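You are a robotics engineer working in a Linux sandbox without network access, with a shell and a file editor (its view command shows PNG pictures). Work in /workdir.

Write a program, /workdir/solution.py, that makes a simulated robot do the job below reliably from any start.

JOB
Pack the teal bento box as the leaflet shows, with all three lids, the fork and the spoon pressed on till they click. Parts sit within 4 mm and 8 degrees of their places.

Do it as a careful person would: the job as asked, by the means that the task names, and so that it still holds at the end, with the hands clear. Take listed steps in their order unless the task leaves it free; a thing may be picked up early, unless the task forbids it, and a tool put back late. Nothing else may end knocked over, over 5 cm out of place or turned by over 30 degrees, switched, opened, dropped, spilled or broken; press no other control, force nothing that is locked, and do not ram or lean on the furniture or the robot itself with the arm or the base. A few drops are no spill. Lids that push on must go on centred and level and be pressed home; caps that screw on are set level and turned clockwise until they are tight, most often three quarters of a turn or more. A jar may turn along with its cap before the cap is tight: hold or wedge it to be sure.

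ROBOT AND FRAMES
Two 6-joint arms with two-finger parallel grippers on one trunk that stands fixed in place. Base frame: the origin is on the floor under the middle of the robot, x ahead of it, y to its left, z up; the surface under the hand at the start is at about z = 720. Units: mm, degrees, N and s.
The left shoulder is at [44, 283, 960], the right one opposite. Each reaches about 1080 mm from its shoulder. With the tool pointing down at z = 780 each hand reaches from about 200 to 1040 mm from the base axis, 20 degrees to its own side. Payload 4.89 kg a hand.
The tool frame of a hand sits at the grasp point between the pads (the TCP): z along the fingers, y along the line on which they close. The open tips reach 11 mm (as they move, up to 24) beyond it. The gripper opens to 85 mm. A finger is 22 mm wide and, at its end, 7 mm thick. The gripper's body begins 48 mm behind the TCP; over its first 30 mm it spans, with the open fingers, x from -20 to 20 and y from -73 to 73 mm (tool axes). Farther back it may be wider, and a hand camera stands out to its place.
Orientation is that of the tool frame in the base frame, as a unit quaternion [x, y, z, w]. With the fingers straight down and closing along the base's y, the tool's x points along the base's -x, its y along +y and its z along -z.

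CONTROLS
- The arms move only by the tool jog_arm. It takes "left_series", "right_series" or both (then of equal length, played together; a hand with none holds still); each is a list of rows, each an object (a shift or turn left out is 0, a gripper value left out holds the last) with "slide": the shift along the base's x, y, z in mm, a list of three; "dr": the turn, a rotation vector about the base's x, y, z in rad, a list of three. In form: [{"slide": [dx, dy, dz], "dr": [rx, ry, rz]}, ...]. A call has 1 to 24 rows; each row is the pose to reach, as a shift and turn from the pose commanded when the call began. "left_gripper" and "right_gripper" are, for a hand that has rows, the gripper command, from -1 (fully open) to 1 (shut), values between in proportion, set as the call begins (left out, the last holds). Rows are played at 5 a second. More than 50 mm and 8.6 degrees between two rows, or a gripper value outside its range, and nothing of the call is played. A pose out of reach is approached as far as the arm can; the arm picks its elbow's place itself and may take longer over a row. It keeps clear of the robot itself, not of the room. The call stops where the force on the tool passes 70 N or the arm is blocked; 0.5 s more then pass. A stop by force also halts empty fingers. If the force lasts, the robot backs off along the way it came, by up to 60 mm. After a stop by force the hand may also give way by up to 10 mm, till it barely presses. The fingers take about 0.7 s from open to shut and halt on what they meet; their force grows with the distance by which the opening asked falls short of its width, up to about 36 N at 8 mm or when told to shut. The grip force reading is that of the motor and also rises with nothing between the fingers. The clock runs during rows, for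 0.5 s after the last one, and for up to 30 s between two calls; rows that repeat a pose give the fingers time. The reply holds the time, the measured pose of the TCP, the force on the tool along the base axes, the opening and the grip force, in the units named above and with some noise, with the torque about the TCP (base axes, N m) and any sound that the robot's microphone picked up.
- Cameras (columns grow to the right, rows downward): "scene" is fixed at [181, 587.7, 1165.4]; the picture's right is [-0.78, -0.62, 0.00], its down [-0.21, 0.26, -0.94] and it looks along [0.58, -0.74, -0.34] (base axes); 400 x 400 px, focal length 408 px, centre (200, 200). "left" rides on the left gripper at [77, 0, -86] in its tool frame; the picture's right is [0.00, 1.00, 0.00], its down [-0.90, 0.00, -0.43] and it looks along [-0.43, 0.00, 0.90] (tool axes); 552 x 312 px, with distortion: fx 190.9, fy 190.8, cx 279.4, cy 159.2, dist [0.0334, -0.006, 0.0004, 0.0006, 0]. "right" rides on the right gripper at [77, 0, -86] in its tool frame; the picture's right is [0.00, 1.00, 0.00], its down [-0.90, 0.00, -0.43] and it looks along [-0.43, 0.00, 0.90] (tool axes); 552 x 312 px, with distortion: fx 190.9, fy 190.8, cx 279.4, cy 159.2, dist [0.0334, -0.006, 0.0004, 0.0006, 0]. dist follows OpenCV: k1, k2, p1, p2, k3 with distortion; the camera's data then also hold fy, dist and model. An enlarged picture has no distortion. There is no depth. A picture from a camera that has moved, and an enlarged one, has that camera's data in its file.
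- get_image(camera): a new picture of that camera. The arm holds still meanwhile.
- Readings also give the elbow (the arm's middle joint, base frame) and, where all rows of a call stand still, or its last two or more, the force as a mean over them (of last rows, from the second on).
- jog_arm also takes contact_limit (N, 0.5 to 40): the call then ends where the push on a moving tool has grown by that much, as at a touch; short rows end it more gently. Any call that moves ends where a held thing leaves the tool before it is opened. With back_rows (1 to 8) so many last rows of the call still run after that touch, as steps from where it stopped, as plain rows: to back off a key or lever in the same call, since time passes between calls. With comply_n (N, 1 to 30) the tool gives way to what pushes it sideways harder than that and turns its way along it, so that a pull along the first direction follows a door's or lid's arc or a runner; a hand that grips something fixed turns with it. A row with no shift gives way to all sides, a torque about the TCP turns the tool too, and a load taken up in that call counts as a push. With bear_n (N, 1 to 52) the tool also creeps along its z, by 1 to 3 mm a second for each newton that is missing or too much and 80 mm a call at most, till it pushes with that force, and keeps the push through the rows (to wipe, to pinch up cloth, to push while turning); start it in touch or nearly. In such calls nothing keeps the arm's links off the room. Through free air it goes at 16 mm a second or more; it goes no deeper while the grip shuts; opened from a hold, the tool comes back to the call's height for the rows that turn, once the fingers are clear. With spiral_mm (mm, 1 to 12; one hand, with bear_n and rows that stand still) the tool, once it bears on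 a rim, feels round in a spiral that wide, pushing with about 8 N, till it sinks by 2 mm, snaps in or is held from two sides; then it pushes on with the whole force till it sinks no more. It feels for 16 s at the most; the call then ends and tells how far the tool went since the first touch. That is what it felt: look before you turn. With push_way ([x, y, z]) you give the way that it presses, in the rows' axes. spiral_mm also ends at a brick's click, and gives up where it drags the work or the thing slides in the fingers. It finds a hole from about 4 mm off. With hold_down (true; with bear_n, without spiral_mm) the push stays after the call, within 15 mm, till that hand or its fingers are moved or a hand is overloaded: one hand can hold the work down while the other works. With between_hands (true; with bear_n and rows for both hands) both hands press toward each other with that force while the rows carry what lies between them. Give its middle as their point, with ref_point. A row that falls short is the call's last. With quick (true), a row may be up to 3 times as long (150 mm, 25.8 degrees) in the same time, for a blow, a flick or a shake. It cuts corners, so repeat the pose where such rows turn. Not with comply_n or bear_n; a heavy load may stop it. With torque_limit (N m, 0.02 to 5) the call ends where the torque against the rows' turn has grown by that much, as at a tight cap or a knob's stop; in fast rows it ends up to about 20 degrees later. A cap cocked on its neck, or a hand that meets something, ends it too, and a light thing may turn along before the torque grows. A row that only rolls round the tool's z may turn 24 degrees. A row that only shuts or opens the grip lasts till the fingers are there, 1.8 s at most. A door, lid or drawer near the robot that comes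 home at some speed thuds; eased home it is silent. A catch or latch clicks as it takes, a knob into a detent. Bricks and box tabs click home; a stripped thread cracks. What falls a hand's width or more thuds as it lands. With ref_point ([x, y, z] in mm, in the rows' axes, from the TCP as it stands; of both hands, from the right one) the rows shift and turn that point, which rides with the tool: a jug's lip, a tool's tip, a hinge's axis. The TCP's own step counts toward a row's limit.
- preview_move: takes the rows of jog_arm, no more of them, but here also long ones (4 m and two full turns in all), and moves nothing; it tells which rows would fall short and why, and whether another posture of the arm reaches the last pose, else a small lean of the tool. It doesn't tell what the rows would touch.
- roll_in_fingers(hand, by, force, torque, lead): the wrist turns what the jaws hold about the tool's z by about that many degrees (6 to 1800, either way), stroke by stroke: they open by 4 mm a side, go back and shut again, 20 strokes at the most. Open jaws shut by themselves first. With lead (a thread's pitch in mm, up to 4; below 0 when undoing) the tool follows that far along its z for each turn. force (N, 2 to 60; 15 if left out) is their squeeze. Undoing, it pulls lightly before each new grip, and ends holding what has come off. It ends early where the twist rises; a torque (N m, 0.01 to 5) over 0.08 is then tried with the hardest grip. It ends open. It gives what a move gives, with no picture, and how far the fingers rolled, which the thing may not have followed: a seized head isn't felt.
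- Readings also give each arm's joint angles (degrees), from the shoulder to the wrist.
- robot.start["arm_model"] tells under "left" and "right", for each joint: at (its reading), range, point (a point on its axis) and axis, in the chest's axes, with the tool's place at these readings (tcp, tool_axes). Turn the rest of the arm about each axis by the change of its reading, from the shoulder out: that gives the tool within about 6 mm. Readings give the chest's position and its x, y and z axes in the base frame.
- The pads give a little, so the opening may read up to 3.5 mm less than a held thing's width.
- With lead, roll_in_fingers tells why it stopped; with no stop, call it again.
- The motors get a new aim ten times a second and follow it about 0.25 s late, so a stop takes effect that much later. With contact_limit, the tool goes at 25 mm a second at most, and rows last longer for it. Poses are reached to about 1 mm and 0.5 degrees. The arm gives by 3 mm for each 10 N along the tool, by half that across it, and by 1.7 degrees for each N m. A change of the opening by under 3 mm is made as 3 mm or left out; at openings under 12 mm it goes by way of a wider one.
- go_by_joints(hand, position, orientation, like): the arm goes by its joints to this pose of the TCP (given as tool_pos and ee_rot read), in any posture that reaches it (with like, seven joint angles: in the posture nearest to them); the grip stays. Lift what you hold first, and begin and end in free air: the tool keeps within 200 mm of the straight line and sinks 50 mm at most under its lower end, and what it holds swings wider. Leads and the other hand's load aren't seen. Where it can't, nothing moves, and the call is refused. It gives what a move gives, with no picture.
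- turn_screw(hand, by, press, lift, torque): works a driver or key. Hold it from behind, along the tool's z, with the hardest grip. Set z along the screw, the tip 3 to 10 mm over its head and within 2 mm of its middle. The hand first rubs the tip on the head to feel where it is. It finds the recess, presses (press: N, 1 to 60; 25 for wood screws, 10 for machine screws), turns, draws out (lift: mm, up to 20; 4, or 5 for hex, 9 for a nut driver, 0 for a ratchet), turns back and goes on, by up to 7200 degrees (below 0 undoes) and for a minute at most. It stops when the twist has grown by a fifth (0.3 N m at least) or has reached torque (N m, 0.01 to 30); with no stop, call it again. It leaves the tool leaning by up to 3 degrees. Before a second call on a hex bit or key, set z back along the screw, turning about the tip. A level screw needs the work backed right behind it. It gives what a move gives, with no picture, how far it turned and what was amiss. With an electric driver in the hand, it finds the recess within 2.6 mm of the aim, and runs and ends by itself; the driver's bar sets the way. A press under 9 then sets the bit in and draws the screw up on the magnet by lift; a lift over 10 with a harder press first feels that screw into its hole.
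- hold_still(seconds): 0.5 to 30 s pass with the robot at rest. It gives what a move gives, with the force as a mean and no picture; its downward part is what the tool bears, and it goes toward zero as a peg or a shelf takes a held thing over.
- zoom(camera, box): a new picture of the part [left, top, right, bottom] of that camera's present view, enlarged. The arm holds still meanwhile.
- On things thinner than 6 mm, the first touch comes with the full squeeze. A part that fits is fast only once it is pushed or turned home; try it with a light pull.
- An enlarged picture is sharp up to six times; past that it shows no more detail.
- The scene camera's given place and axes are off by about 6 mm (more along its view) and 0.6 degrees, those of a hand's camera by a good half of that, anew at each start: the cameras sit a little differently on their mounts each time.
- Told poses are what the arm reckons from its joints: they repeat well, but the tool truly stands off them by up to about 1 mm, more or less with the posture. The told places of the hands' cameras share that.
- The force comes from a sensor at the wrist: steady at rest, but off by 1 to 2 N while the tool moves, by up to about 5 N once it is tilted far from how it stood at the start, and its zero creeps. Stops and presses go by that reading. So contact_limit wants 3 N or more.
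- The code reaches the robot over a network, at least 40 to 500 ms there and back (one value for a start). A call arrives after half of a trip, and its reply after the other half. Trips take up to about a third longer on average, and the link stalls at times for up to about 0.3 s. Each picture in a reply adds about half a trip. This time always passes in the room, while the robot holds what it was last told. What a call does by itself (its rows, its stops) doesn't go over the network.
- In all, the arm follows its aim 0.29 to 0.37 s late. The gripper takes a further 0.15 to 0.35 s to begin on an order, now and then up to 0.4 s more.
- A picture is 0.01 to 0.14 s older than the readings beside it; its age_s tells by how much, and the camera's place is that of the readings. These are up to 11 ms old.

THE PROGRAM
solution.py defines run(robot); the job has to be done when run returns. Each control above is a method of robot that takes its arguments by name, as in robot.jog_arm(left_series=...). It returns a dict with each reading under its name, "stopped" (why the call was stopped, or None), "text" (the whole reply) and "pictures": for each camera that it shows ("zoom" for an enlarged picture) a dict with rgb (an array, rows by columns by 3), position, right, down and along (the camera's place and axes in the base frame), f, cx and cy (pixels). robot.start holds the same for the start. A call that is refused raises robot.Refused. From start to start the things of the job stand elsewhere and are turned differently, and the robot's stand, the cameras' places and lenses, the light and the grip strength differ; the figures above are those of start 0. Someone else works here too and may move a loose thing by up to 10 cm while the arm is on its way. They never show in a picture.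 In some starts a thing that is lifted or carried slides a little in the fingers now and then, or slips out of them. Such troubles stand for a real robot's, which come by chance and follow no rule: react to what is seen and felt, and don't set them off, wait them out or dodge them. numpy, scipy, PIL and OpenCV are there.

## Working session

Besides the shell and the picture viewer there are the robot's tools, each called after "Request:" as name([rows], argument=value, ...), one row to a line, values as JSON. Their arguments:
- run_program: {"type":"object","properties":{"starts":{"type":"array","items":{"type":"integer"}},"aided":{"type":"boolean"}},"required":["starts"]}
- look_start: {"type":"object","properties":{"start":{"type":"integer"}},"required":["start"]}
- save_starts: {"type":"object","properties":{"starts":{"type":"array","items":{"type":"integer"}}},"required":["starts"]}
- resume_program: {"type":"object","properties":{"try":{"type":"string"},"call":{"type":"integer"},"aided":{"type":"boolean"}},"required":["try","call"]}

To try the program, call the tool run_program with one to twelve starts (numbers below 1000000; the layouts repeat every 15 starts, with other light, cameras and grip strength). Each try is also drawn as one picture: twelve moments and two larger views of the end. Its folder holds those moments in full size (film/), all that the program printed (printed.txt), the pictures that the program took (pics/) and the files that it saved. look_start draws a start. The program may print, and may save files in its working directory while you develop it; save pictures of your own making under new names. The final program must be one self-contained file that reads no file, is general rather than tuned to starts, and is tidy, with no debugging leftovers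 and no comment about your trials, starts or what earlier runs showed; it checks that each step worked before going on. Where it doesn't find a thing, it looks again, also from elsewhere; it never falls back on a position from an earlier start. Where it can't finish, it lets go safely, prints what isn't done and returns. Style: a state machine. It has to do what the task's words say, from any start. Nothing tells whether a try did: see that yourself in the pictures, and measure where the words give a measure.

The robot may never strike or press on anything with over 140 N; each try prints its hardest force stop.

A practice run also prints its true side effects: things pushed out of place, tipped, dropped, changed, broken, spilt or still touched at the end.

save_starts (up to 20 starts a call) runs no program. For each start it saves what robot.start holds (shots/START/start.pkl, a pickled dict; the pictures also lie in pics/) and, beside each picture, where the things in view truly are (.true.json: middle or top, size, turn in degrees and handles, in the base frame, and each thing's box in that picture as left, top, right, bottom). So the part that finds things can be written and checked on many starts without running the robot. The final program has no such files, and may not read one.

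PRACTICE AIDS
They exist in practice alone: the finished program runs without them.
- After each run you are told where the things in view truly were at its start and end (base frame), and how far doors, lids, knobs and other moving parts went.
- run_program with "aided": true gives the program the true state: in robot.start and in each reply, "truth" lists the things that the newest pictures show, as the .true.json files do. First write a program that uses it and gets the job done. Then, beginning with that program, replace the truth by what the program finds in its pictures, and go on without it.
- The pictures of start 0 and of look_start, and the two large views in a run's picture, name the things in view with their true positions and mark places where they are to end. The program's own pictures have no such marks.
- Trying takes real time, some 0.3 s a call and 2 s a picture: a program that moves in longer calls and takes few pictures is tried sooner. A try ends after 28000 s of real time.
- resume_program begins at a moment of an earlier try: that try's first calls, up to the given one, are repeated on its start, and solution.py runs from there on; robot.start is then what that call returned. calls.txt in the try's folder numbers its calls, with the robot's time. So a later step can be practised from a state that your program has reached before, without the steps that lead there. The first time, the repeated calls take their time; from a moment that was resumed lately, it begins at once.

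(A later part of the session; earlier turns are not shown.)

Request:
run_program(starts=[200,201,202,203,204,205,206,207,208,209,210,211], aided=true)

```text
start 200: the program ran to its end; ended at 1681 s after 822 calls; force stops 0; side effects: none; picture: runs/026_start200/film.png
truly, at the start (base frame, mm): green box divider middle [917.0, 315.0, 747.0], turned -90.0 degrees; green box divider middle [917.0, 280.0, 747.0], turned -90.0 degrees; tofu spread pot middle [1016.0, 196.0, 743.0], turned 151.0 degrees; pepper spread pot middle [977.0, 115.0, 743.0], turned -90.0 degrees; green broccoli cup middle [923.0, 202.0, 747.0], turned 116.0 degrees; yellow carrot cup middle [862.0, 88.0, 747.0], turned -123.0 degrees; pinwheel wrap middle [725.0, 266.0, 742.0], turned -12.0 degrees; red food pick middle [808.0, 98.0, 735.0], turned -87.0 degrees; pinwheel wrap middle [697.0, -41.0, 742.0], turned 25.0 degrees; red food pick middle [781.0, -110.0, 735.0], turned -2.0 degrees; blue ice pack middle [716.0, -160.0, 738.0], turned 173.0 degrees; purple pot lid middle [801.0, 224.0, 734.0], turned 3.0 degrees; purple pot lid middle [759.0, 40.0, 734.0], turned 151.0 degrees; green bento lid middle [929.0, -360.0, 746.0], turned -90.0 degrees; orange lunch fork middle [797.0, -356.0, 741.0], turned -90.0 degrees; pink lunch spoon middle [737.0, -356.0, 741.0], turned -90.0 degrees
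truly, at the end (base frame, mm): green box divider middle [899.0, -43.0, 751.0], turned -90.0 degrees; green box divider middle [899.0, -117.0, 751.0], turned -90.0 degrees; tofu spread pot middle [862.0, -155.0, 747.0], turned -179.0 degrees; pepper spread pot middle [936.0, -155.0, 747.0], turned 88.0 degrees; green broccoli cup middle [861.0, -80.0, 751.0], turned -147.0 degrees; yellow carrot cup middle [935.0, -79.0, 751.0], turned -112.0 degrees; pinwheel wrap middle [936.0, -6.0, 746.0], turned 0.0 degrees; red food pick middle [936.0, -6.0, 755.0], turned 104.0 degrees; pinwheel wrap middle [861.0, -5.0, 746.0], turned 76.0 degrees; red food pick middle [861.0, -5.0, 755.0], turned -72.0 degrees; blue ice pack middle [947.0, -80.0, 791.0], turned 90.0 degrees; purple pot lid middle [862.0, -155.0, 760.0], turned -80.0 degrees; purple pot lid middle [936.0, -155.0, 760.0], turned 151.0 degrees; green bento lid middle [898.0, -80.0, 789.0], turned -90.0 degrees; orange lunch fork middle [866.0, -81.0, 791.0], turned -90.0 degrees; pink lunch spoon middle [834.0, -81.0, 791.0], turned -90.0 degrees
Trouble: injected: the held thing left the tool
Trouble: injected: the held thing left the tool
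Trouble: injected: the held thing left the tool
Trouble: stopped in row 6 (left hand): the held thing left the tool; the commanded pose is now the measured one
Trouble: injected: the held thing left the tool
Trouble: injected: the held thing left the tool
Trouble: injected: the held thing left the tool
The box is packed.

start 201: the program ran to its end; ended at 1503 s after 656 calls; force stops 0; side effects: none; picture: runs/026_start201/film.png
truly, at the start (base frame, mm): green box divider middle [917.0, 215.0, 747.0], turned -90.0 degrees; green box divider middle [917.0, 180.0, 747.0], turned -90.0 degrees; tofu spread pot middle [675.0, 141.0, 739.0], turned -138.0 degrees; pepper spread pot middle [817.0, -4.0, 743.0], turned 139.0 degrees; green broccoli cup middle [882.0, 75.0, 747.0], turned -76.0 degrees; yellow carrot cup middle [763.0, 193.0, 747.0], turned 20.0 degrees; pinwheel wrap middle [893.0, -12.0, 742.0], turned -22.0 degrees; red food pick middle [919.0, -321.0, 735.0], turned 115.0 degrees; pinwheel wrap middle [702.0, -138.0, 742.0], turned -95.0 degrees; red food pick middle [753.0, 102.0, 735.0], turned 10.0 degrees; blue ice pack middle [746.0, -270.0, 738.0], turned -54.0 degrees; purple pot lid middle [998.0, 39.0, 734.0], turned 92.0 degrees; purple pot lid middle [678.0, -23.0, 731.0], turned -84.0 degrees; green bento lid middle [924.0, -518.0, 746.0], turned -99.0 degrees; orange lunch fork middle [797.0, -456.0, 741.0], turned -90.0 degrees; pink lunch spoon middle [737.0, -456.0, 741.0], turned -90.0 degrees
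truly, at the end (base frame, mm): green box divider middle [899.0, -143.0, 751.0], turned -90.0 degrees; green box divider middle [900.0, -217.0, 751.0], turned -90.0 degrees; tofu spread pot middle [864.0, -254.0, 747.0], turned 139.0 degrees; pepper spread pot middle [937.0, -254.0, 747.0], turned 64.0 degrees; green broccoli cup middle [862.0, -179.0, 751.0], turned 19.0 degrees; yellow carrot cup middle [937.0, -179.0, 751.0], turned 61.0 degrees; pinwheel wrap middle [863.0, -104.0, 746.0], turned -57.0 degrees; red food pick middle [935.0, -104.0, 755.0], turned 110.0 degrees; blue ice pack middle [948.0, -179.0, 790.0], turned 90.0 degrees; purple pot lid middle [864.0, -254.0, 760.0], turned -81.0 degrees; purple pot lid middle [937.0, -254.0, 760.0], turned 2.0 degrees; green bento lid middle [899.0, -180.0, 788.0], turned -90.0 degrees; orange lunch fork middle [867.0, -181.0, 790.0], turned -90.0 degrees; pink lunch spoon middle [835.0, -181.0, 790.0], turned -90.0 degrees
Trouble: injected: the held thing left the tool
Trouble: injected: the held thing left the tool
Trouble: injected: the held thing left the tool
Trouble: injected: the held thing left the tool
The box is packed.

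start 202: the program ran to its end; ended at 815 s after 323 calls; force stops 0; side effects: none; picture: runs/026_start202/film.png
truly, at the start (base frame, mm): green box divider middle [917.0, 265.0, 747.0], turned -90.0 degrees; green box divider middle [917.0, 230.0, 747.0], turned -90.0 degrees; tofu spread pot middle [1007.0, 170.0, 743.0], turned 73.0 degrees; pepper spread pot middle [977.0, 65.0, 743.0], turned -90.0 degrees; green broccoli cup middle [877.0, 168.0, 747.0], turned 50.0 degrees; yellow carrot cup middle [899.0, 31.0, 747.0], turned -143.0 degrees; pinwheel wrap middle [746.0, 223.0, 742.0], turned -94.0 degrees; red food pick middle [698.0, 55.0, 735.0], turned 62.0 degrees; pinwheel wrap middle [786.0, 41.0, 742.0], turned -46.0 degrees; red food pick middle [692.0, -20.0, 735.0], turned -103.0 degrees; blue ice pack middle [740.0, -266.0, 738.0], turned -111.0 degrees; purple pot lid middle [782.0, 142.0, 734.0], turned -65.0 degrees; purple pot lid middle [681.0, -81.0, 731.0], turned 1.0 degrees; green bento lid middle [929.0, -410.0, 746.0], turned -90.0 degrees; orange lunch fork middle [797.0, -406.0, 741.0], turned -90.0 degrees; pink lunch spoon middle [737.0, -406.0, 741.0], turned -90.0 degrees
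truly, at the end (base frame, mm): green box divider middle [897.0, -167.0, 751.0], turned -90.0 degrees; green box divider middle [912.0, 2.0, 730.0], turned 32.0 degrees; tofu spread pot middle [1007.0, 170.0, 743.0], turned 73.0 degrees; pepper spread pot middle [977.0, 65.0, 743.0], turned -90.0 degrees; green broccoli cup middle [877.0, 168.0, 747.0], turned 50.0 degrees; yellow carrot cup middle [899.0, 42.0, 747.0], turned -142.0 degrees; pinwheel wrap middle [746.0, 223.0, 742.0], turned -94.0 degrees; red food pick middle [698.0, 55.0, 735.0], turned 62.0 degrees; pinwheel wrap middle [786.0, 41.0, 742.0], turned -46.0 degrees; red food pick middle [692.0, -20.0, 735.0], turned -103.0 degrees; blue ice pack middle [740.0, -266.0, 738.0], turned -111.0 degrees; purple pot lid middle [782.0, 142.0, 734.0], turned -65.0 degrees; purple pot lid middle [680.0, -81.0, 731.0], turned 1.0 degrees; green bento lid middle [929.0, -410.0, 746.0], turned -90.0 degrees; orange lunch fork middle [797.0, -406.0, 741.0], turned -90.0 degrees; pink lunch spoon middle [737.0, -406.0, 741.0], turned -90.0 degrees
Trouble: injected: the held thing left the tool
Trouble: the fingers did not get hold of the divider
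Not done: left divider, pepper pot, tofu pot, pepper pot's lid, tofu pot's lid, carrot cup, broccoli cup, back wrap, front wrap, back wrap's pick, front wrap's pick, big lid, ice pack, fork, spoon

start 203: the program ran to its end; ended at 1904 s after 773 calls; force stops 0; side effects: none; picture: runs/026_start203/film.png
truly, at the start (base frame, mm): green box divider middle [817.0, 365.0, 747.0], turned -90.0 degrees; green box divider middle [817.0, 330.0, 747.0], turned -90.0 degrees; tofu spread pot middle [934.0, 250.0, 740.0], turned -5.0 degrees; pepper spread pot middle [580.0, 12.0, 740.0], turned 115.0 degrees; green broccoli cup middle [799.0, 276.0, 747.0], turned 139.0 degrees; yellow carrot cup middle [797.0, 165.0, 747.0], turned -90.0 degrees; pinwheel wrap middle [704.0, 202.0, 742.0], turned 93.0 degrees; red food pick middle [621.0, 67.0, 735.0], turned -115.0 degrees; pinwheel wrap middle [621.0, 311.0, 742.0], turned -60.0 degrees; red food pick middle [632.0, -54.0, 735.0], turned -86.0 degrees; blue ice pack middle [634.0, -115.0, 738.0], turned 169.0 degrees; purple pot lid middle [714.0, 272.0, 734.0], turned 167.0 degrees; purple pot lid middle [637.0, 125.0, 734.0], turned 90.0 degrees; green bento lid middle [829.0, -310.0, 746.0], turned -90.0 degrees; orange lunch fork middle [697.0, -306.0, 741.0], turned -90.0 degrees; pink lunch spoon middle [637.0, -306.0, 741.0], turned -90.0 degrees
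truly, at the end (base frame, mm): green box divider middle [794.0, -52.0, 751.0], turned -95.0 degrees; green box divider middle [799.0, 22.0, 751.0], turned -95.0 degrees; tofu spread pot middle [754.0, -87.0, 747.0], turned -89.0 degrees; pepper spread pot middle [828.0, -93.0, 747.0], turned -167.0 degrees; green broccoli cup middle [759.0, -12.0, 751.0], turned -177.0 degrees; yellow carrot cup middle [833.0, -18.0, 751.0], turned -141.0 degrees; pinwheel wrap middle [765.0, 64.0, 746.0], turned 25.0 degrees; red food pick middle [838.0, 56.0, 755.0], turned 122.0 degrees; pinwheel wrap middle [838.0, 56.0, 746.0], turned -126.0 degrees; red food pick middle [766.0, 64.0, 755.0], turned 100.0 degrees; blue ice pack middle [846.0, -18.0, 791.0], turned -95.0 degrees; purple pot lid middle [754.0, -87.0, 760.0], turned 157.0 degrees; purple pot lid middle [828.0, -93.0, 760.0], turned 166.0 degrees; green bento lid middle [796.0, -15.0, 789.0], turned -95.0 degrees; orange lunch fork middle [764.0, -13.0, 791.0], turned -95.0 degrees; pink lunch spoon middle [732.0, -11.0, 791.0], turned -95.0 degrees
Trouble: injected: the held thing left the tool
Trouble: the divider did not enter its seat
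Trouble: the divider did not enter its seat
Trouble: injected: the held thing left the tool
Trouble: the fingers did not get hold of the tofu pot
Trouble: injected: the held thing left the tool
Trouble: injected: the held thing left the tool
Trouble: injected: the held thing left the tool
The box is packed.

start 204: the program ran to its end; ended at 1482 s after 709 calls; force stops 0; side effects: none; picture: runs/026_start204/film.png
truly, at the start (base frame, mm): green box divider middle [917.0, 365.0, 747.0], turned -90.0 degrees; green box divider middle [917.0, 330.0, 747.0], turned -90.0 degrees; tofu spread pot middle [1015.0, 264.0, 743.0], turned -62.0 degrees; pepper spread pot middle [1001.0, 178.0, 743.0], turned 75.0 degrees; green broccoli cup middle [897.0, 260.0, 747.0], turned -90.0 degrees; yellow carrot cup middle [908.0, 144.0, 747.0], turned -161.0 degrees; pinwheel wrap middle [817.0, 260.0, 742.0], turned -90.0 degrees; red food pick middle [692.0, 144.0, 735.0], turned 82.0 degrees; pinwheel wrap middle [825.0, 148.0, 742.0], turned -137.0 degrees; red food pick middle [693.0, 97.0, 735.0], turned 102.0 degrees; blue ice pack middle [696.0, -21.0, 738.0], turned -98.0 degrees; purple pot lid middle [743.0, 269.0, 734.0], turned -104.0 degrees; purple pot lid middle [800.0, 397.0, 732.0], turned 94.0 degrees; green bento lid middle [970.0, -387.0, 746.0], turned -34.0 degrees; orange lunch fork middle [797.0, -306.0, 741.0], turned -90.0 degrees; pink lunch spoon middle [737.0, -306.0, 741.0], turned -90.0 degrees
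truly, at the end (base frame, mm): green box divider middle [898.0, 7.0, 751.0], turned -90.0 degrees; green box divider middle [899.0, -67.0, 751.0], turned -90.0 degrees; tofu spread pot middle [862.0, -105.0, 747.0], turned -78.0 degrees; pepper spread pot middle [936.0, -105.0, 747.0], turned 20.0 degrees; green broccoli cup middle [861.0, -30.0, 751.0], turned -151.0 degrees; yellow carrot cup middle [934.0, -31.0, 751.0], turned 145.0 degrees; pinwheel wrap middle [935.0, 44.0, 746.0], turned 175.0 degrees; red food pick middle [692.0, 146.0, 735.0], turned 82.0 degrees; pinwheel wrap middle [860.0, 44.0, 746.0], turned -48.0 degrees; red food pick middle [911.0, 68.0, 739.0], turned 123.0 degrees; blue ice pack middle [696.0, -21.0, 738.0], turned -98.0 degrees; purple pot lid middle [936.0, -105.0, 760.0], turned 173.0 degrees; purple pot lid middle [862.0, -105.0, 760.0], turned -91.0 degrees; green bento lid middle [970.0, -387.0, 746.0], turned -34.0 degrees; orange lunch fork middle [797.0, -306.0, 741.0], turned -90.0 degrees; pink lunch spoon middle [737.0, -306.0, 741.0], turned -90.0 degrees
Trouble: injected: the held thing left the tool
Trouble: injected: the held thing left the tool
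Trouble: injected: the held thing left the tool
Trouble: injected: the held thing left the tool
Trouble: injected: the held thing left the tool
Trouble: injected: the held thing left the tool
Not done: back wrap's pick, front wrap's pick, big lid, ice pack, fork, spoon

start 205: the program ran to its end; ended at 1335 s after 599 calls; force stops 0; side effects: none; picture: runs/026_start205/film.png
truly, at the start (base frame, mm): green box divider middle [867.0, 365.0, 747.0], turned -90.0 degrees; green box divider middle [867.0, 330.0, 747.0], turned -90.0 degrees; tofu spread pot middle [969.0, 266.0, 743.0], turned -18.0 degrees; pepper spread pot middle [923.0, 178.0, 743.0], turned 37.0 degrees; green broccoli cup middle [756.0, 205.0, 747.0], turned -81.0 degrees; yellow carrot cup middle [847.0, 210.0, 747.0], turned 176.0 degrees; pinwheel wrap middle [752.0, 354.0, 742.0], turned -110.0 degrees; red food pick middle [655.0, 292.0, 735.0], turned 77.0 degrees; pinwheel wrap middle [631.0, -93.0, 739.0], turned 61.0 degrees; red food pick middle [705.0, -117.0, 735.0], turned -25.0 degrees; blue ice pack middle [834.0, -209.0, 738.0], turned 173.0 degrees; purple pot lid middle [643.0, 45.0, 734.0], turned 20.0 degrees; purple pot lid middle [647.0, 147.0, 734.0], turned 46.0 degrees; green bento lid middle [942.0, -378.0, 745.0], turned -159.0 degrees; orange lunch fork middle [747.0, -306.0, 741.0], turned -90.0 degrees; pink lunch spoon middle [687.0, -306.0, 741.0], turned -90.0 degrees
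truly, at the end (base frame, mm): green box divider middle [846.0, -67.0, 751.0], turned -90.0 degrees; green box divider middle [847.0, 7.0, 751.0], turned -90.0 degrees; tofu spread pot middle [858.0, -35.0, 750.0], turned 12.0 degrees; pepper spread pot middle [884.0, -105.0, 747.0], turned -120.0 degrees; green broccoli cup middle [756.0, 205.0, 747.0], turned -81.0 degrees; yellow carrot cup middle [847.0, 210.0, 747.0], turned 176.0 degrees; pinwheel wrap middle [752.0, 354.0, 742.0], turned -110.0 degrees; red food pick middle [654.0, 290.0, 735.0], turned 77.0 degrees; pinwheel wrap middle [631.0, -93.0, 739.0], turned 61.0 degrees; red food pick middle [707.0, -117.0, 735.0], turned -25.0 degrees; blue ice pack middle [834.0, -209.0, 738.0], turned 173.0 degrees; purple pot lid middle [643.0, 45.0, 734.0], turned 20.0 degrees; purple pot lid middle [647.0, 147.0, 734.0], turned 46.0 degrees; green bento lid middle [942.0, -378.0, 745.0], turned -159.0 degrees; orange lunch fork middle [747.0, -306.0, 741.0], turned -90.0 degrees; pink lunch spoon middle [687.0, -306.0, 741.0], turned -90.0 degrees
Trouble: injected: the held thing left the tool
Trouble: injected: the held thing left the tool
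Trouble: injected: the held thing left the tool
Not done: tofu pot, pepper pot's lid, tofu pot's lid, carrot cup, broccoli cup, back wrap, front wrap, back wrap's pick, front wrap's pick, big lid, ice pack, fork, spoon

start 206: the program ran to its end; ended at 1842 s after 738 calls; force stops 0; side effects: none; picture: runs/026_start206/film.png
truly, at the start (base frame, mm): green box divider middle [917.0, 315.0, 747.0], turned -90.0 degrees; green box divider middle [917.0, 280.0, 747.0], turned -90.0 degrees; tofu spread pot middle [1004.0, 158.0, 743.0], turned 121.0 degrees; pepper spread pot middle [886.0, 100.0, 743.0], turned 19.0 degrees; green broccoli cup middle [909.0, 228.0, 747.0], turned 92.0 degrees; yellow carrot cup middle [738.0, 244.0, 747.0], turned -11.0 degrees; pinwheel wrap middle [811.0, 173.0, 742.0], turned 2.0 degrees; red food pick middle [774.0, 302.0, 735.0], turned -114.0 degrees; pinwheel wrap middle [678.0, -38.0, 738.0], turned 98.0 degrees; red food pick middle [836.0, -220.0, 735.0], turned -162.0 degrees; blue ice pack middle [723.0, -140.0, 738.0], turned 17.0 degrees; purple pot lid middle [737.0, 165.0, 734.0], turned 90.0 degrees; purple pot lid middle [747.0, 36.0, 734.0], turned -61.0 degrees; green bento lid middle [929.0, -360.0, 746.0], turned -90.0 degrees; orange lunch fork middle [797.0, -356.0, 741.0], turned -90.0 degrees; pink lunch spoon middle [737.0, -356.0, 741.0], turned -90.0 degrees
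truly, at the end (base frame, mm): green box divider middle [898.0, -117.0, 751.0], turned -90.0 degrees; green box divider middle [897.0, -43.0, 751.0], turned -90.0 degrees; tofu spread pot middle [861.0, -154.0, 747.0], turned 79.0 degrees; pepper spread pot middle [936.0, -155.0, 747.0], turned -34.0 degrees; green broccoli cup middle [859.0, -80.0, 751.0], turned 24.0 degrees; yellow carrot cup middle [934.0, -79.0, 751.0], turned -11.0 degrees; pinwheel wrap middle [859.0, -5.0, 746.0], turned -19.0 degrees; red food pick middle [933.0, -5.0, 755.0], turned 74.0 degrees; pinwheel wrap middle [933.0, -5.0, 746.0], turned -18.0 degrees; red food pick middle [859.0, -5.0, 755.0], turned 65.0 degrees; blue ice pack middle [946.0, -79.0, 790.0], turned -90.0 degrees; purple pot lid middle [936.0, -155.0, 760.0], turned -53.0 degrees; purple pot lid middle [861.0, -154.0, 760.0], turned 141.0 degrees; green bento lid middle [898.0, -80.0, 788.0], turned -90.0 degrees; orange lunch fork middle [866.0, -81.0, 790.0], turned -90.0 degrees; pink lunch spoon middle [801.0, -165.0, 733.0], turned -79.0 degrees
Trouble: injected: the held thing left the tool
Trouble: injected: the held thing left the tool
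Trouble: injected: the held thing left the tool
Trouble: injected: the held thing left the tool
Trouble: injected: the held thing left the tool
Not done: spoon

start 207: the program ran to its end; ended at 2420 s after 994 calls; force stops 0; side effects: bento ice is still touched; picture: runs/026_start207/film.png
truly, at the start (base frame, mm): green box divider middle [817.0, 365.0, 747.0], turned -90.0 degrees; green box divider middle [817.0, 330.0, 747.0], turned -90.0 degrees; tofu spread pot middle [910.0, 241.0, 743.0], turned 163.0 degrees; pepper spread pot middle [877.0, 165.0, 743.0], turned -90.0 degrees; green broccoli cup middle [837.0, 266.0, 747.0], turned -8.0 degrees; yellow carrot cup middle [728.0, 152.0, 747.0], turned -179.0 degrees; pinwheel wrap middle [708.0, 274.0, 742.0], turned 127.0 degrees; red food pick middle [782.0, 190.0, 735.0], turned 89.0 degrees; pinwheel wrap middle [598.0, 24.0, 742.0], turned 26.0 degrees; red food pick middle [696.0, -130.0, 735.0], turned -179.0 degrees; blue ice pack middle [605.0, -126.0, 738.0], turned 82.0 degrees; purple pot lid middle [666.0, 371.0, 734.0], turned 32.0 degrees; purple pot lid middle [590.0, 135.0, 734.0], turned 24.0 degrees; green bento lid middle [829.0, -310.0, 746.0], turned -90.0 degrees; orange lunch fork middle [697.0, -306.0, 741.0], turned -90.0 degrees; pink lunch spoon middle [637.0, -306.0, 741.0], turned -90.0 degrees
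truly, at the end (base frame, mm): green box divider middle [797.0, 7.0, 751.0], turned -90.0 degrees; green box divider middle [798.0, -67.0, 751.0], turned 90.0 degrees; tofu spread pot middle [762.0, -106.0, 747.0], turned 171.0 degrees; pepper spread pot middle [836.0, -104.0, 747.0], turned -132.0 degrees; green broccoli cup middle [760.0, -30.0, 751.0], turned -74.0 degrees; yellow carrot cup middle [834.0, -30.0, 751.0], turned -112.0 degrees; pinwheel wrap middle [834.0, 45.0, 746.0], turned 93.0 degrees; red food pick middle [834.0, 46.0, 755.0], turned 76.0 degrees; pinwheel wrap middle [761.0, 46.0, 746.0], turned 62.0 degrees; red food pick middle [760.0, 45.0, 755.0], turned -15.0 degrees; blue ice pack middle [847.0, -30.0, 824.0], turned 90.0 degrees; purple pot lid middle [762.0, -106.0, 760.0], turned 67.0 degrees; purple pot lid middle [836.0, -104.0, 760.0], turned 73.0 degrees; green bento lid middle [798.0, -30.0, 788.0], turned 90.0 degrees; orange lunch fork middle [697.0, -306.0, 741.0], turned -90.0 degrees; pink lunch spoon middle [637.0, -306.0, 741.0], turned -90.0 degrees
Trouble: injected: the held thing left the tool
Trouble: injected: the held thing left the tool
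Trouble: the fingers did not get hold of the pick
Trouble: injected: the held thing left the tool
Trouble: injected: the held thing left the tool
Trouble: the ice pack met something on its way down
Trouble: the ice pack met something on its way down
Trouble: the ice pack met something on its way down
Trouble: the ice pack met something on its way down
Trouble: the ice pack met something on its way down
Trouble: the ice pack met something on its way down
Trouble: the ice pack met something on its way down
Trouble: the ice pack met something on its way down
Trouble: the ice pack met something on its way down
Trouble: the ice pack met something on its way down
Trouble: the ice pack met something on its way down
Trouble: the ice pack met something on its way down
Trouble: the ice pack met something on its way down
Trouble: the ice pack met something on its way down
Trouble: the ice pack met something on its way down
Trouble: the ice pack met something on its way down
Trouble: the ice pack met something on its way down
Trouble: the ice pack met something on its way down
Trouble: the ice pack met something on its way down
Trouble: the ice pack met something on its way down
Not done: ice pack, fork, spoon

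start 208: the program ran to its end; ended at 1442 s after 660 calls; force stops 0; side effects: none; picture: runs/026_start208/film.png
truly, at the start (base frame, mm): green box divider middle [817.0, 265.0, 747.0], turned -90.0 degrees; green box divider middle [817.0, 230.0, 747.0], turned -90.0 degrees; tofu spread pot middle [931.0, 179.0, 740.0], turned -85.0 degrees; pepper spread pot middle [909.0, 61.0, 743.0], turned -84.0 degrees; green broccoli cup middle [797.0, 160.0, 747.0], turned -90.0 degrees; yellow carrot cup middle [619.0, 29.0, 747.0], turned -144.0 degrees; pinwheel wrap middle [723.0, 190.0, 742.0], turned -79.0 degrees; red food pick middle [821.0, 55.0, 735.0], turned -38.0 degrees; pinwheel wrap middle [703.0, 252.0, 742.0], turned 103.0 degrees; red food pick middle [584.0, 178.0, 726.0], turned -1.0 degrees; blue ice pack middle [636.0, -212.0, 738.0], turned -46.0 degrees; purple pot lid middle [645.0, 175.0, 734.0], turned 107.0 degrees; purple pot lid middle [717.0, 43.0, 734.0], turned 162.0 degrees; green bento lid middle [822.0, -467.0, 746.0], turned 83.0 degrees; orange lunch fork middle [697.0, -406.0, 741.0], turned -90.0 degrees; pink lunch spoon middle [637.0, -406.0, 741.0], turned -90.0 degrees
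truly, at the end (base frame, mm): green box divider middle [798.0, -93.0, 751.0], turned -90.0 degrees; green box divider middle [799.0, -167.0, 751.0], turned -90.0 degrees; tofu spread pot middle [762.0, -205.0, 747.0], turned -72.0 degrees; pepper spread pot middle [836.0, -205.0, 747.0], turned -160.0 degrees; green broccoli cup middle [761.0, -130.0, 751.0], turned -30.0 degrees; yellow carrot cup middle [835.0, -130.0, 751.0], turned 137.0 degrees; pinwheel wrap middle [835.0, -55.0, 746.0], turned -105.0 degrees; red food pick middle [762.0, -54.0, 755.0], turned -166.0 degrees; pinwheel wrap middle [762.0, -54.0, 746.0], turned 45.0 degrees; red food pick middle [835.0, -55.0, 755.0], turned 109.0 degrees; blue ice pack middle [848.0, -131.0, 791.0], turned 90.0 degrees; purple pot lid middle [836.0, -205.0, 760.0], turned 122.0 degrees; purple pot lid middle [762.0, -205.0, 760.0], turned 45.0 degrees; green bento lid middle [798.0, -130.0, 789.0], turned -90.0 degrees; orange lunch fork middle [766.0, -131.0, 791.0], turned -90.0 degrees; pink lunch spoon middle [734.0, -131.0, 791.0], turned -90.0 degrees
Trouble: injected: the held thing left the tool
Trouble: injected: the held thing left the tool
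Trouble: injected: the held thing left the tool
Trouble: injected: the held thing left the tool
The box is packed.

start 209: the program ran to its end; ended at 779 s after 336 calls; force stops 0; side effects: none; picture: runs/026_start209/film.png
truly, at the start (base frame, mm): green box divider middle [817.0, 415.0, 747.0], turned -90.0 degrees; green box divider middle [817.0, 380.0, 747.0], turned -90.0 degrees; tofu spread pot middle [939.0, 293.0, 739.0], turned -23.0 degrees; pepper spread pot middle [877.0, 215.0, 743.0], turned -90.0 degrees; green broccoli cup middle [797.0, 310.0, 747.0], turned -90.0 degrees; yellow carrot cup middle [797.0, 215.0, 747.0], turned -90.0 degrees; pinwheel wrap middle [717.0, 310.0, 742.0], turned -90.0 degrees; pinwheel wrap middle [704.0, 224.0, 742.0], turned -30.0 degrees; red food pick middle [565.0, 86.0, 726.0], turned -169.0 degrees; blue ice pack middle [604.0, -73.0, 738.0], turned -44.0 degrees; purple pot lid middle [650.0, 343.0, 734.0], turned -103.0 degrees; purple pot lid middle [615.0, 207.0, 734.0], turned 37.0 degrees; green bento lid middle [829.0, -260.0, 746.0], turned -90.0 degrees; orange lunch fork middle [697.0, -256.0, 741.0], turned -90.0 degrees; pink lunch spoon middle [637.0, -256.0, 741.0], turned -90.0 degrees; red pusher middle [692.0, 590.0, 763.0], turned -90.0 degrees
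truly, at the end (base frame, mm): green box divider middle [797.0, -17.0, 751.0], turned -90.0 degrees; green box divider middle [685.0, 3.0, 730.0], turned 1.0 degrees; tofu spread pot middle [939.0, 293.0, 739.0], turned -23.0 degrees; pepper spread pot middle [877.0, 215.0, 743.0], turned -90.0 degrees; green broccoli cup middle [797.0, 310.0, 747.0], turned -90.0 degrees; yellow carrot cup middle [797.0, 215.0, 747.0], turned -90.0 degrees; pinwheel wrap middle [717.0, 310.0, 742.0], turned -90.0 degrees; pinwheel wrap middle [704.0, 224.0, 742.0], turned -30.0 degrees; red food pick middle [565.0, 86.0, 726.0], turned -169.0 degrees; blue ice pack middle [604.0, -73.0, 738.0], turned -44.0 degrees; purple pot lid middle [650.0, 343.0, 734.0], turned -103.0 degrees; purple pot lid middle [615.0, 207.0, 734.0], turned 37.0 degrees; green bento lid middle [829.0, -260.0, 746.0], turned -90.0 degrees; orange lunch fork middle [697.0, -256.0, 741.0], turned -90.0 degrees; pink lunch spoon middle [637.0, -256.0, 741.0], turned -90.0 degrees; teal bento box middle [797.0, 20.0, 753.0], turned -90.0 degrees
Trouble: injected: the held thing left the tool
Trouble: stopped in row 12 (left hand): the held thing left the tool; the commanded pose is now the measured one
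Not done: left divider, pepper pot, tofu pot, pepper pot's lid, tofu pot's lid, carrot cup, broccoli cup, back wrap, front wrap, back wrap's pick, front wrap's pick, big lid, ice pack, fork, spoon

start 210: the program ran to its end; ended at 1867 s after 725 calls; force stops 0; side effects: bento top1 is still touched; picture: runs/026_start210/film.png
truly, at the start (base frame, mm): green box divider middle [817.0, 215.0, 747.0], turned -90.0 degrees; green box divider middle [817.0, 180.0, 747.0], turned -90.0 degrees; tofu spread pot middle [937.0, 151.0, 739.0], turned 167.0 degrees; pepper spread pot middle [895.0, 61.0, 743.0], turned -179.0 degrees; green broccoli cup middle [699.0, 211.0, 747.0], turned -168.0 degrees; yellow carrot cup middle [817.0, -12.0, 747.0], turned -21.0 degrees; pinwheel wrap middle [652.0, 137.0, 742.0], turned 86.0 degrees; red food pick middle [606.0, -187.0, 735.0], turned 97.0 degrees; pinwheel wrap middle [631.0, 55.0, 742.0], turned 63.0 degrees; red food pick middle [699.0, 17.0, 735.0], turned 34.0 degrees; blue ice pack middle [664.0, -265.0, 738.0], turned -104.0 degrees; purple pot lid middle [795.0, 101.0, 734.0], turned -39.0 degrees; purple pot lid middle [622.0, -41.0, 734.0], turned -10.0 degrees; green bento lid middle [825.0, -448.0, 746.0], turned 83.0 degrees; orange lunch fork middle [697.0, -456.0, 741.0], turned -90.0 degrees; pink lunch spoon middle [637.0, -456.0, 741.0], turned -90.0 degrees
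truly, at the end (base frame, mm): green box divider middle [798.0, -142.0, 751.0], turned -90.0 degrees; green box divider middle [798.0, -216.0, 751.0], turned -90.0 degrees; tofu spread pot middle [760.0, -254.0, 747.0], turned 138.0 degrees; pepper spread pot middle [836.0, -254.0, 747.0], turned 103.0 degrees; green broccoli cup middle [699.0, 211.0, 747.0], turned -168.0 degrees; yellow carrot cup middle [817.0, -12.0, 747.0], turned -21.0 degrees; pinwheel wrap middle [652.0, 137.0, 742.0], turned 86.0 degrees; red food pick middle [606.0, -185.0, 735.0], turned 97.0 degrees; pinwheel wrap middle [631.0, 55.0, 742.0], turned 63.0 degrees; red food pick middle [700.0, 18.0, 735.0], turned 34.0 degrees; blue ice pack middle [664.0, -265.0, 738.0], turned -104.0 degrees; purple pot lid middle [795.0, 101.0, 734.0], turned -39.0 degrees; purple pot lid middle [837.0, -256.0, 788.0], turned 142.0 degrees; green bento lid middle [825.0, -448.0, 746.0], turned 83.0 degrees; orange lunch fork middle [697.0, -456.0, 741.0], turned -90.0 degrees; pink lunch spoon middle [637.0, -456.0, 741.0], turned -90.0 degrees
Trouble: injected: the held thing left the tool
Trouble: the pot lid did not enter its seat
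Trouble: the pot lid did not enter its seat
Trouble: the pot lid did not enter its seat
Trouble: the pot lid did not enter its seat
Trouble: the pot lid did not enter its seat
Trouble: the pot lid did not enter its seat
Trouble: the pot lid did not enter its seat
Trouble: the pot lid did not enter its seat
Trouble: the pot lid did not enter its seat
Trouble: the pot lid did not enter its seat
Trouble: the pot lid did not enter its seat
Trouble: the pot lid did not enter its seat
Trouble: the pot lid did not enter its seat
Trouble: the pot lid did not enter its seat
Trouble: the pot lid did not enter its seat
Trouble: the pot lid did not enter its seat
Trouble: the pot lid did not enter its seat
Trouble: the pot lid did not enter its seat
Trouble: the pot lid did not enter its seat
Trouble: the pot lid did not enter its seat
Trouble: the pot lid did not enter its seat
Trouble: the pot lid did not enter its seat
Trouble: the pot lid did not enter its seat
Trouble: the pot lid did not enter its seat
Not done: pepper pot's lid, tofu pot's lid, carrot cup, broccoli cup, back wrap, front wrap, back wrap's pick, front wrap's pick, big lid, ice pack, fork, spoon

start 211: the program ran to its end; ended at 2384 s after 949 calls; force stops 0; side effects: none; picture: runs/026_start211/film.png
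truly, at the start (base frame, mm): green box divider middle [867.0, 265.0, 747.0], turned -90.0 degrees; green box divider middle [867.0, 230.0, 747.0], turned -90.0 degrees; tofu spread pot middle [986.0, 177.0, 739.0], turned 94.0 degrees; pepper spread pot middle [936.0, 46.0, 743.0], turned 36.0 degrees; green broccoli cup middle [863.0, 158.0, 747.0], turned -81.0 degrees; yellow carrot cup middle [664.0, 218.0, 747.0], turned -14.0 degrees; pinwheel wrap middle [652.0, -99.0, 742.0], turned 2.0 degrees; red food pick middle [769.0, 103.0, 735.0], turned 91.0 degrees; pinwheel wrap middle [822.0, 83.0, 742.0], turned 77.0 degrees; red food pick middle [835.0, 37.0, 735.0], turned -84.0 degrees; blue ice pack middle [674.0, -224.0, 738.0], turned 32.0 degrees; purple pot lid middle [744.0, 191.0, 734.0], turned 78.0 degrees; purple pot lid middle [650.0, 43.0, 734.0], turned 167.0 degrees; green bento lid middle [901.0, -455.0, 746.0], turned -88.0 degrees; orange lunch fork middle [747.0, -406.0, 741.0], turned -90.0 degrees; pink lunch spoon middle [687.0, -406.0, 741.0], turned -90.0 degrees
truly, at the end (base frame, mm): green box divider middle [848.0, -167.0, 751.0], turned -90.0 degrees; green box divider middle [849.0, -93.0, 751.0], turned 90.0 degrees; tofu spread pot middle [812.0, -205.0, 747.0], turned 20.0 degrees; pepper spread pot middle [886.0, -204.0, 747.0], turned -60.0 degrees; green broccoli cup middle [812.0, -129.0, 751.0], turned -73.0 degrees; yellow carrot cup middle [886.0, -129.0, 751.0], turned -78.0 degrees; pinwheel wrap middle [885.0, -54.0, 746.0], turned 147.0 degrees; red food pick middle [811.0, -55.0, 755.0], turned 74.0 degrees; pinwheel wrap middle [811.0, -54.0, 746.0], turned 86.0 degrees; red food pick middle [885.0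, -54.0, 755.0], turned -168.0 degrees; blue ice pack middle [898.0, -128.0, 791.0], turned 90.0 degrees; purple pot lid middle [886.0, -204.0, 760.0], turned 173.0 degrees; purple pot lid middle [812.0, -205.0, 760.0], turned -172.0 degrees; green bento lid middle [848.0, -130.0, 789.0], turned -90.0 degrees; orange lunch fork middle [816.0, -131.0, 791.0], turned -89.0 degrees; pink lunch spoon middle [784.0, -131.0, 791.0], turned -90.0 degrees
Trouble: injected: the held thing left the tool
Trouble: the fingers did not get hold of the divider
Trouble: the fingers did not get hold of the divider
Trouble: the fingers did not get hold of the divider
Trouble: injected: the held thing left the tool
Trouble: injected: the held thing left the tool
Trouble: injected: the held thing left the tool
Trouble: injected: the held thing left the tool
Trouble: stopped in row 5 (right hand): the held thing left the tool; the commanded pose is now the measured one
Trouble: injected: the held thing left the tool
The box is packed.
```

```bash
cd /workdir; cat dev/lg.sh; for s in 202 209; do echo "== $s"; grep -E "=====|!!|INJECT|drag|search#|make_room|examined|judged|stop" runs/026_start$s/log.txt | cut -c1-170 | tail -n 26; done
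```

```text
#!/bin/bash
# lg.sh run [from] [to]
awk -v a=${2:-0} -v b=${3:-99999} '$1>=a && $1<=b' /workdir/runs/$1/log.txt | grep -vE '^ *[0-9]+ (sight|grasp|carry|set_down|release|check|recover|realign|examine|put_aside)$|fit#[0-9]+ BOX| cpu ' | sed -E 's/ +/ /g; s/\[ /[/g; s/ \]/]/g; s/\{.contact_limit.: ([0-9.]+)\}/cl\1/; s/ \{\}//; s/stopped in //' | cut -c1-${W:-170}
== 202
 267 drag
 271      l {'contact_limit': 3.5} [940.1  18.  757. ] F [1.1 1.9 0.4] w 0.0 22.5 stopped in row 12 : 
 281      search#9 [86, 87, 88, 89] m 0.97 fit#131
 281   examined divider judge [908.7   1.7 730. ] lean 90 TRUE green box divider [909.0, 2.0, 730.0] 90 33.0
 281   judged divider [ 95.1 -20.5  90. ] False -> choose
 281 make_room
 281   -> drag divider
 281 drag
 285      l {'contact_limit': 3.5} [940.4   6.8 757. ] F [ 0.5  1.9 -0.1] w 0.0 17.5 stopped in row 8 : 
 295      search#10 [90, 91, 92, 93] m 0.98 fit#137
 295   examined divider judge [909.6   1.9 730. ] lean 90 TRUE green box divider [910.0, 2.0, 730.0] 90 34.0
 295   judged divider [ 95.4 -20.5  90. ] False -> choose
 295 make_room
 295   -> drag divider
 295 drag
 299      l {'contact_limit': 3.5} [942.7  17.5 756.8] F [0.8 1.3 1. ] w 0.0 22.3 stopped in row 11 : 
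 309      search#11 [94, 95, 96, 97] m 0.97 fit#149
 309   examined divider judge [910.5   1.8 730. ] lean 90 TRUE green box divider [911.0, 2.0, 730.0] 90 32.0
 309   judged divider [ 95.5 -20.5  90. ] False -> choose
 309 make_room
 309   -> drag divider
 309 drag
 313      l {'contact_limit': 3.5} [943.5  18.  756.7] F [1.1 1.5 1.1] w 0.0 22.7 stopped in row 11 : 
 323      search#12 [98, 99, 100, 101] m 0.99 fit#156
 323   examined divider judge [911.2   2.3 729.1] lean 90 TRUE green box divider [912.0, 2.0, 730.0] 90 32.0
 323   judged divider [ 96.  -21.4  90. ] False -> choose
== 209
 283 drag
 287      l {'contact_limit': 3.5} [684.2   8.2 755.8] F [0.4 1.3 1.4] w 0.0 32.0 stopped in row 11 : 
 297      search#11 [94, 95, 96, 97] m 0.74 fit#258
 297   examined divider judge [684.2   5.1 730.7] lean 90 TRUE green box divider [684.0, 4.0, 730.0] 90 1.0
 297   judged divider [124.  -20.5 118. ] False -> choose
 297 make_room
 297   -> drag divider
 297 drag
 300      l {'contact_limit': 3.5} [684.2   7.6 755.4] F [0.1 1.2 1.8] w 0.0 31.7 stopped in row 10 : 
 310      search#12 [98, 99, 100, 101] m 0.78 fit#276
 310   examined divider judge [684.8   5.9 730.7] lean 90 TRUE green box divider [684.0, 5.0, 730.0] 90 1.0
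 310   judged divider [123.2 -20.5 117.9] False -> choose
 310 make_room
 310   -> drag divider
 310 drag
 313      l {'contact_limit': 3.5} [684.5   3.7 755.7] F [0.3 1.3 1.1] w 0.0 32.1 stopped in row 10 : 
 323      search#13 [102, 103, 104, 105] m 0.77 fit#294
 323   examined divider judge [684.7   4.9 730.7] lean 90 TRUE green box divider [685.0, 4.0, 730.0] 90 1.0
 323   judged divider [123.7 -20.5 117.9] False -> choose
 323 make_room
 323   -> drag divider
 323 drag
 326      l {'contact_limit': 3.5} [685.    7.6 755.6] F [0.1 1.4 1.3] w 0.0 32.3 stopped in row 10 : 
 336      search#14 [106, 107, 108, 109] m 0.80 fit#312
 336   examined divider judge [684.9   3.7 730.7] lean 90 TRUE green box divider [685.0, 3.0, 730.0] 90 1.0
 336   judged divider [124.  -20.5 117.8] False -> choose
```

```bash
cd /workdir && W=200 dev/lg.sh 026_start202 60 185 | grep -v "fit#" | head -70; grep -h -A4 " drag$" runs/026_start20[1-8]/log.txt runs/026_start21*/log.txt | grep "18}" | cut -c1-150 | head -30
```

```text
 60 !! Blocked('injected: the held thing left the tool')
 63 -> survey divider
 63 survey
 80 found [('divide', 861, 0, 759)]
 90 examined divider judge [904.8 -3.2 742.2] lean 37 TRUE green box divider [905.0, -3.0, 744.0] 38 -90.0
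 90 judged divider [163.6 -8.3 37.4] False -> choose
 90 inspect
 100 box [0. 0. 0.] rot [0. 0. -0.]
 100 undone ['right divider', 'left divider', 'pepper pot']
 102 ===== right divider try 3 L cost 10.2 w 3 room 14.0 tilt 31 32 [916.5 265.4 745.7]
 108 l cl6 [893.6 264.4 774.8] F [-0.1 2.9 -0.1] w 21.5 0.0 
 109 l [894. 264.5 775.1] F [-0.1 2.4 0.4] w 2.8 23.1 
 114 l cl6 [874.8 -157.9 820.4] F [0.5 2.5 -0.1] w 2.8 23.3 
 116 l cl8 [873.8 -166.6 779.] F [0.1 2.8 0.5] w 2.8 23.4 row 23 : 
 117 l [873.8 -166.5 779.1] F [-0.4 2.5 -0.1] w 20.8 0.0 
 118 l [874.1 -166.4 823.4] F [-0.2 1.7 -0.9] w 20.8 0.0 
 118 left at [0.7 -0.1 -0.8] rot [-0.1 -0. -0.1]
 122 judged divider [0.6 -0. 0.1] True -> choose
 122 make_room
 122 DRAG divider R cost 8.6 way [-10.4 6. 0.] from [904.8 -3.2 742.2] tilt 24
 122 -> drag divider
 122 drag
 125 r cl6 [944.9 6.7 788.5] F [0.3 0.3 1.1] w 0.0 22.3 
 126 r cl3.5 [944.7 7.4 782.8] F [1.3 0.9 2.9] w 0.0 22.0 row 12 : 
 127 r cl18 [934.9 11.7 781.9] F [1.3 -0.2 4.1] w 0.0 22.0 
 138 examined divider judge [903.8 -3.3 741.8] lean 40 TRUE green box divider [904.0, -3.0, 743.0] 41 -89.0
 138 judged divider [89.6 -8.7 39.8] False -> choose
 138 make_room
 138 DRAG divider L cost 10.4 way [10.4 6. 0.] from [903.8 -3.3 741.8] tilt 16
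 138 -> drag divider
 138 drag
 140 l cl6 [911.6 4.1 786.2] F [0.2 1.1 0.2] w 0.0 23.1 
 141 l cl3.5 [911.5 4.4 781.5] F [-0.2 1.4 1.1] w 0.0 22.6 row 10 : 
 142 l cl18 [921.3 9.7 779.8] F [-1.2 0.9 2.1] w 0.0 22.2 
 151 examined divider judge [904.5 -3.1 741.8] lean 41 TRUE green box divider [905.0, -3.0, 743.0] 42 -90.0
 151 judged divider [89.9 -8.8 40.7] False -> choose
 151 ===== left divider try 3 L cost 16.5 w 3 room 2.1 tilt 43 16 [904.5 -3.1 741.8]
 153 l [858.2 14.2 805.5] F [1.1 1.4 1.] w 14.0 0.0 
 154 l cl6 [858.6 14.4 781.5] F [0.5 0.2 2.1] w 14.0 0.0 row 8 : 
 154 !! Blocked('the fingers did not get hold of the divider')
 156 -> survey divider
 156 survey
 175 found [('divide', 906, 7, 738)]
 127      r {'contact_limit': 18} [934.9  11.7 781.9] F [ 1.3 -0.2  4.1] w 0.0 22.0 
 142      l {'contact_limit': 18} [921.3   9.7 779.8] F [-1.2  0.9  2.1] w 0.0 22.2 
 200      r {'contact_limit': 18} [846.9  18.5 772.7] F [ 0.9 -0.2  1. ] w 0.0 20.1 
 216      l {'contact_limit': 18} [935.9  17.6 762.7] F [-0.6  1.3 -0.7] w 0.0 21.5 
 230      l {'contact_limit': 18} [940.1  11.5 756.7] F [-1.7  0.2  4.7] w 0.0 17.5 
 244      l {'contact_limit': 18} [948.4  24.9 754.5] F [0.1 2.3 0.9] w 0.0 20.6 
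 258      l {'contact_limit': 18} [949.3  23.6 754.7] F [-0.8  2.5  1.9] w 0.0 21.4 
 272      l {'contact_limit': 18} [950.8  23.8 754.9] F [-0.7  1.8  1.2] w 0.0 22.7 
 286      l {'contact_limit': 18} [951.9   7.1 756.8] F [-2.5  1.7  4.2] w 0.0 18.2 
 300      l {'contact_limit': 18} [952.   23.8 754.9] F [-0.6  1.7  0.9] w 0.0 22.2 
 314      l {'contact_limit': 18} [953.7  23.4 755. ] F [-0.2  2.4  2.1] w 0.0 22.3 
 339      l {'contact_limit': 18} [975.3 285.8 766.9] F [ 1.3 -1.7  5.5] w 0.0 25.9 
 528      r {'contact_limit': 18} [896.4  57.  774.4] F [-0.1 -1.3  1.4] w 0.0 25.4 
 599      r {'contact_limit': 18} [ 775.5 -254.8  757.2] F [-0.3  0.  -0.2] w 0.0 23.0 
 612      r {'contact_limit': 18} [ 774.1 -253.3  758.1] F [-0.1  0.9 -0.2] w 0.0 22.7 
 625      r {'contact_limit': 18} [ 773.5 -229.8  757.8] F [ 0.9 -0.1 -0.1] w 0.0 22.0 
 638      r {'contact_limit': 18} [ 781.3 -249.6  757.5] F [0.3 0.8 0.6] w 0.0 21.3 
 651      r {'contact_limit': 18} [ 772.6 -253.4  757.8] F [-0.2  0.5  1.1] w 0.0 22.7 
 664      r {'contact_limit': 18} [ 771.1 -253.1  757.6] F [ 0.3  0.5 -0.1] w 0.0 23.3 
 677      r {'contact_limit': 18} [ 756.3 -236.8  759.7] F [ 0.1 -0.2  0.1] w 0.0 22.9 
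 690      r {'contact_limit': 18} [ 787.5 -238.4  770.8] F [0.1 1.1 0.5] w 0.0 21.1 
 703      r {'contact_limit': 18} [ 756.  -158.3  760. ] F [-0.1  0.2  0.5] w 0.0 22.1 
 716      r {'contact_limit': 18} [ 745.9 -164.4  760.2] F [ 0.9  0.8 -0.1] w 0.0 21.2 
 729      r {'contact_limit': 18} [ 756.1 -158.4  760.3] F [ 0.8 -0.2  0. ] w 0.0 20.5 
 502      r {'contact_limit': 18} [ 678.8 -121.4  764.7] F [-0.8 -1.9  2.3] w 0.0 22.7 
 515      r {'contact_limit': 18} [ 682.  -125.7  765.2] F [0.7 1.6 4.7] w 0.0 18.2 
 620      r {'contact_limit': 18} [ 756.6 -122.2  819.9] F [-0.5 -0.2 -0.4] w 0.0 22.8 
 646      r {'contact_limit': 18} [ 735.3 -147.2  813.2] F [ 0.1 -0.2 -0.3] w 0.0 22.9 
 672      r {'contact_limit': 18} [ 796.5 -163.7  811.4] F [-0.2  0.1 -0.5] w 0.0 21.9 
 698      r {'contact_limit': 18} [ 785.3 -158.   802.6] F [ 0.4 -0.5 -1. ] w 0.0 22.4 
```

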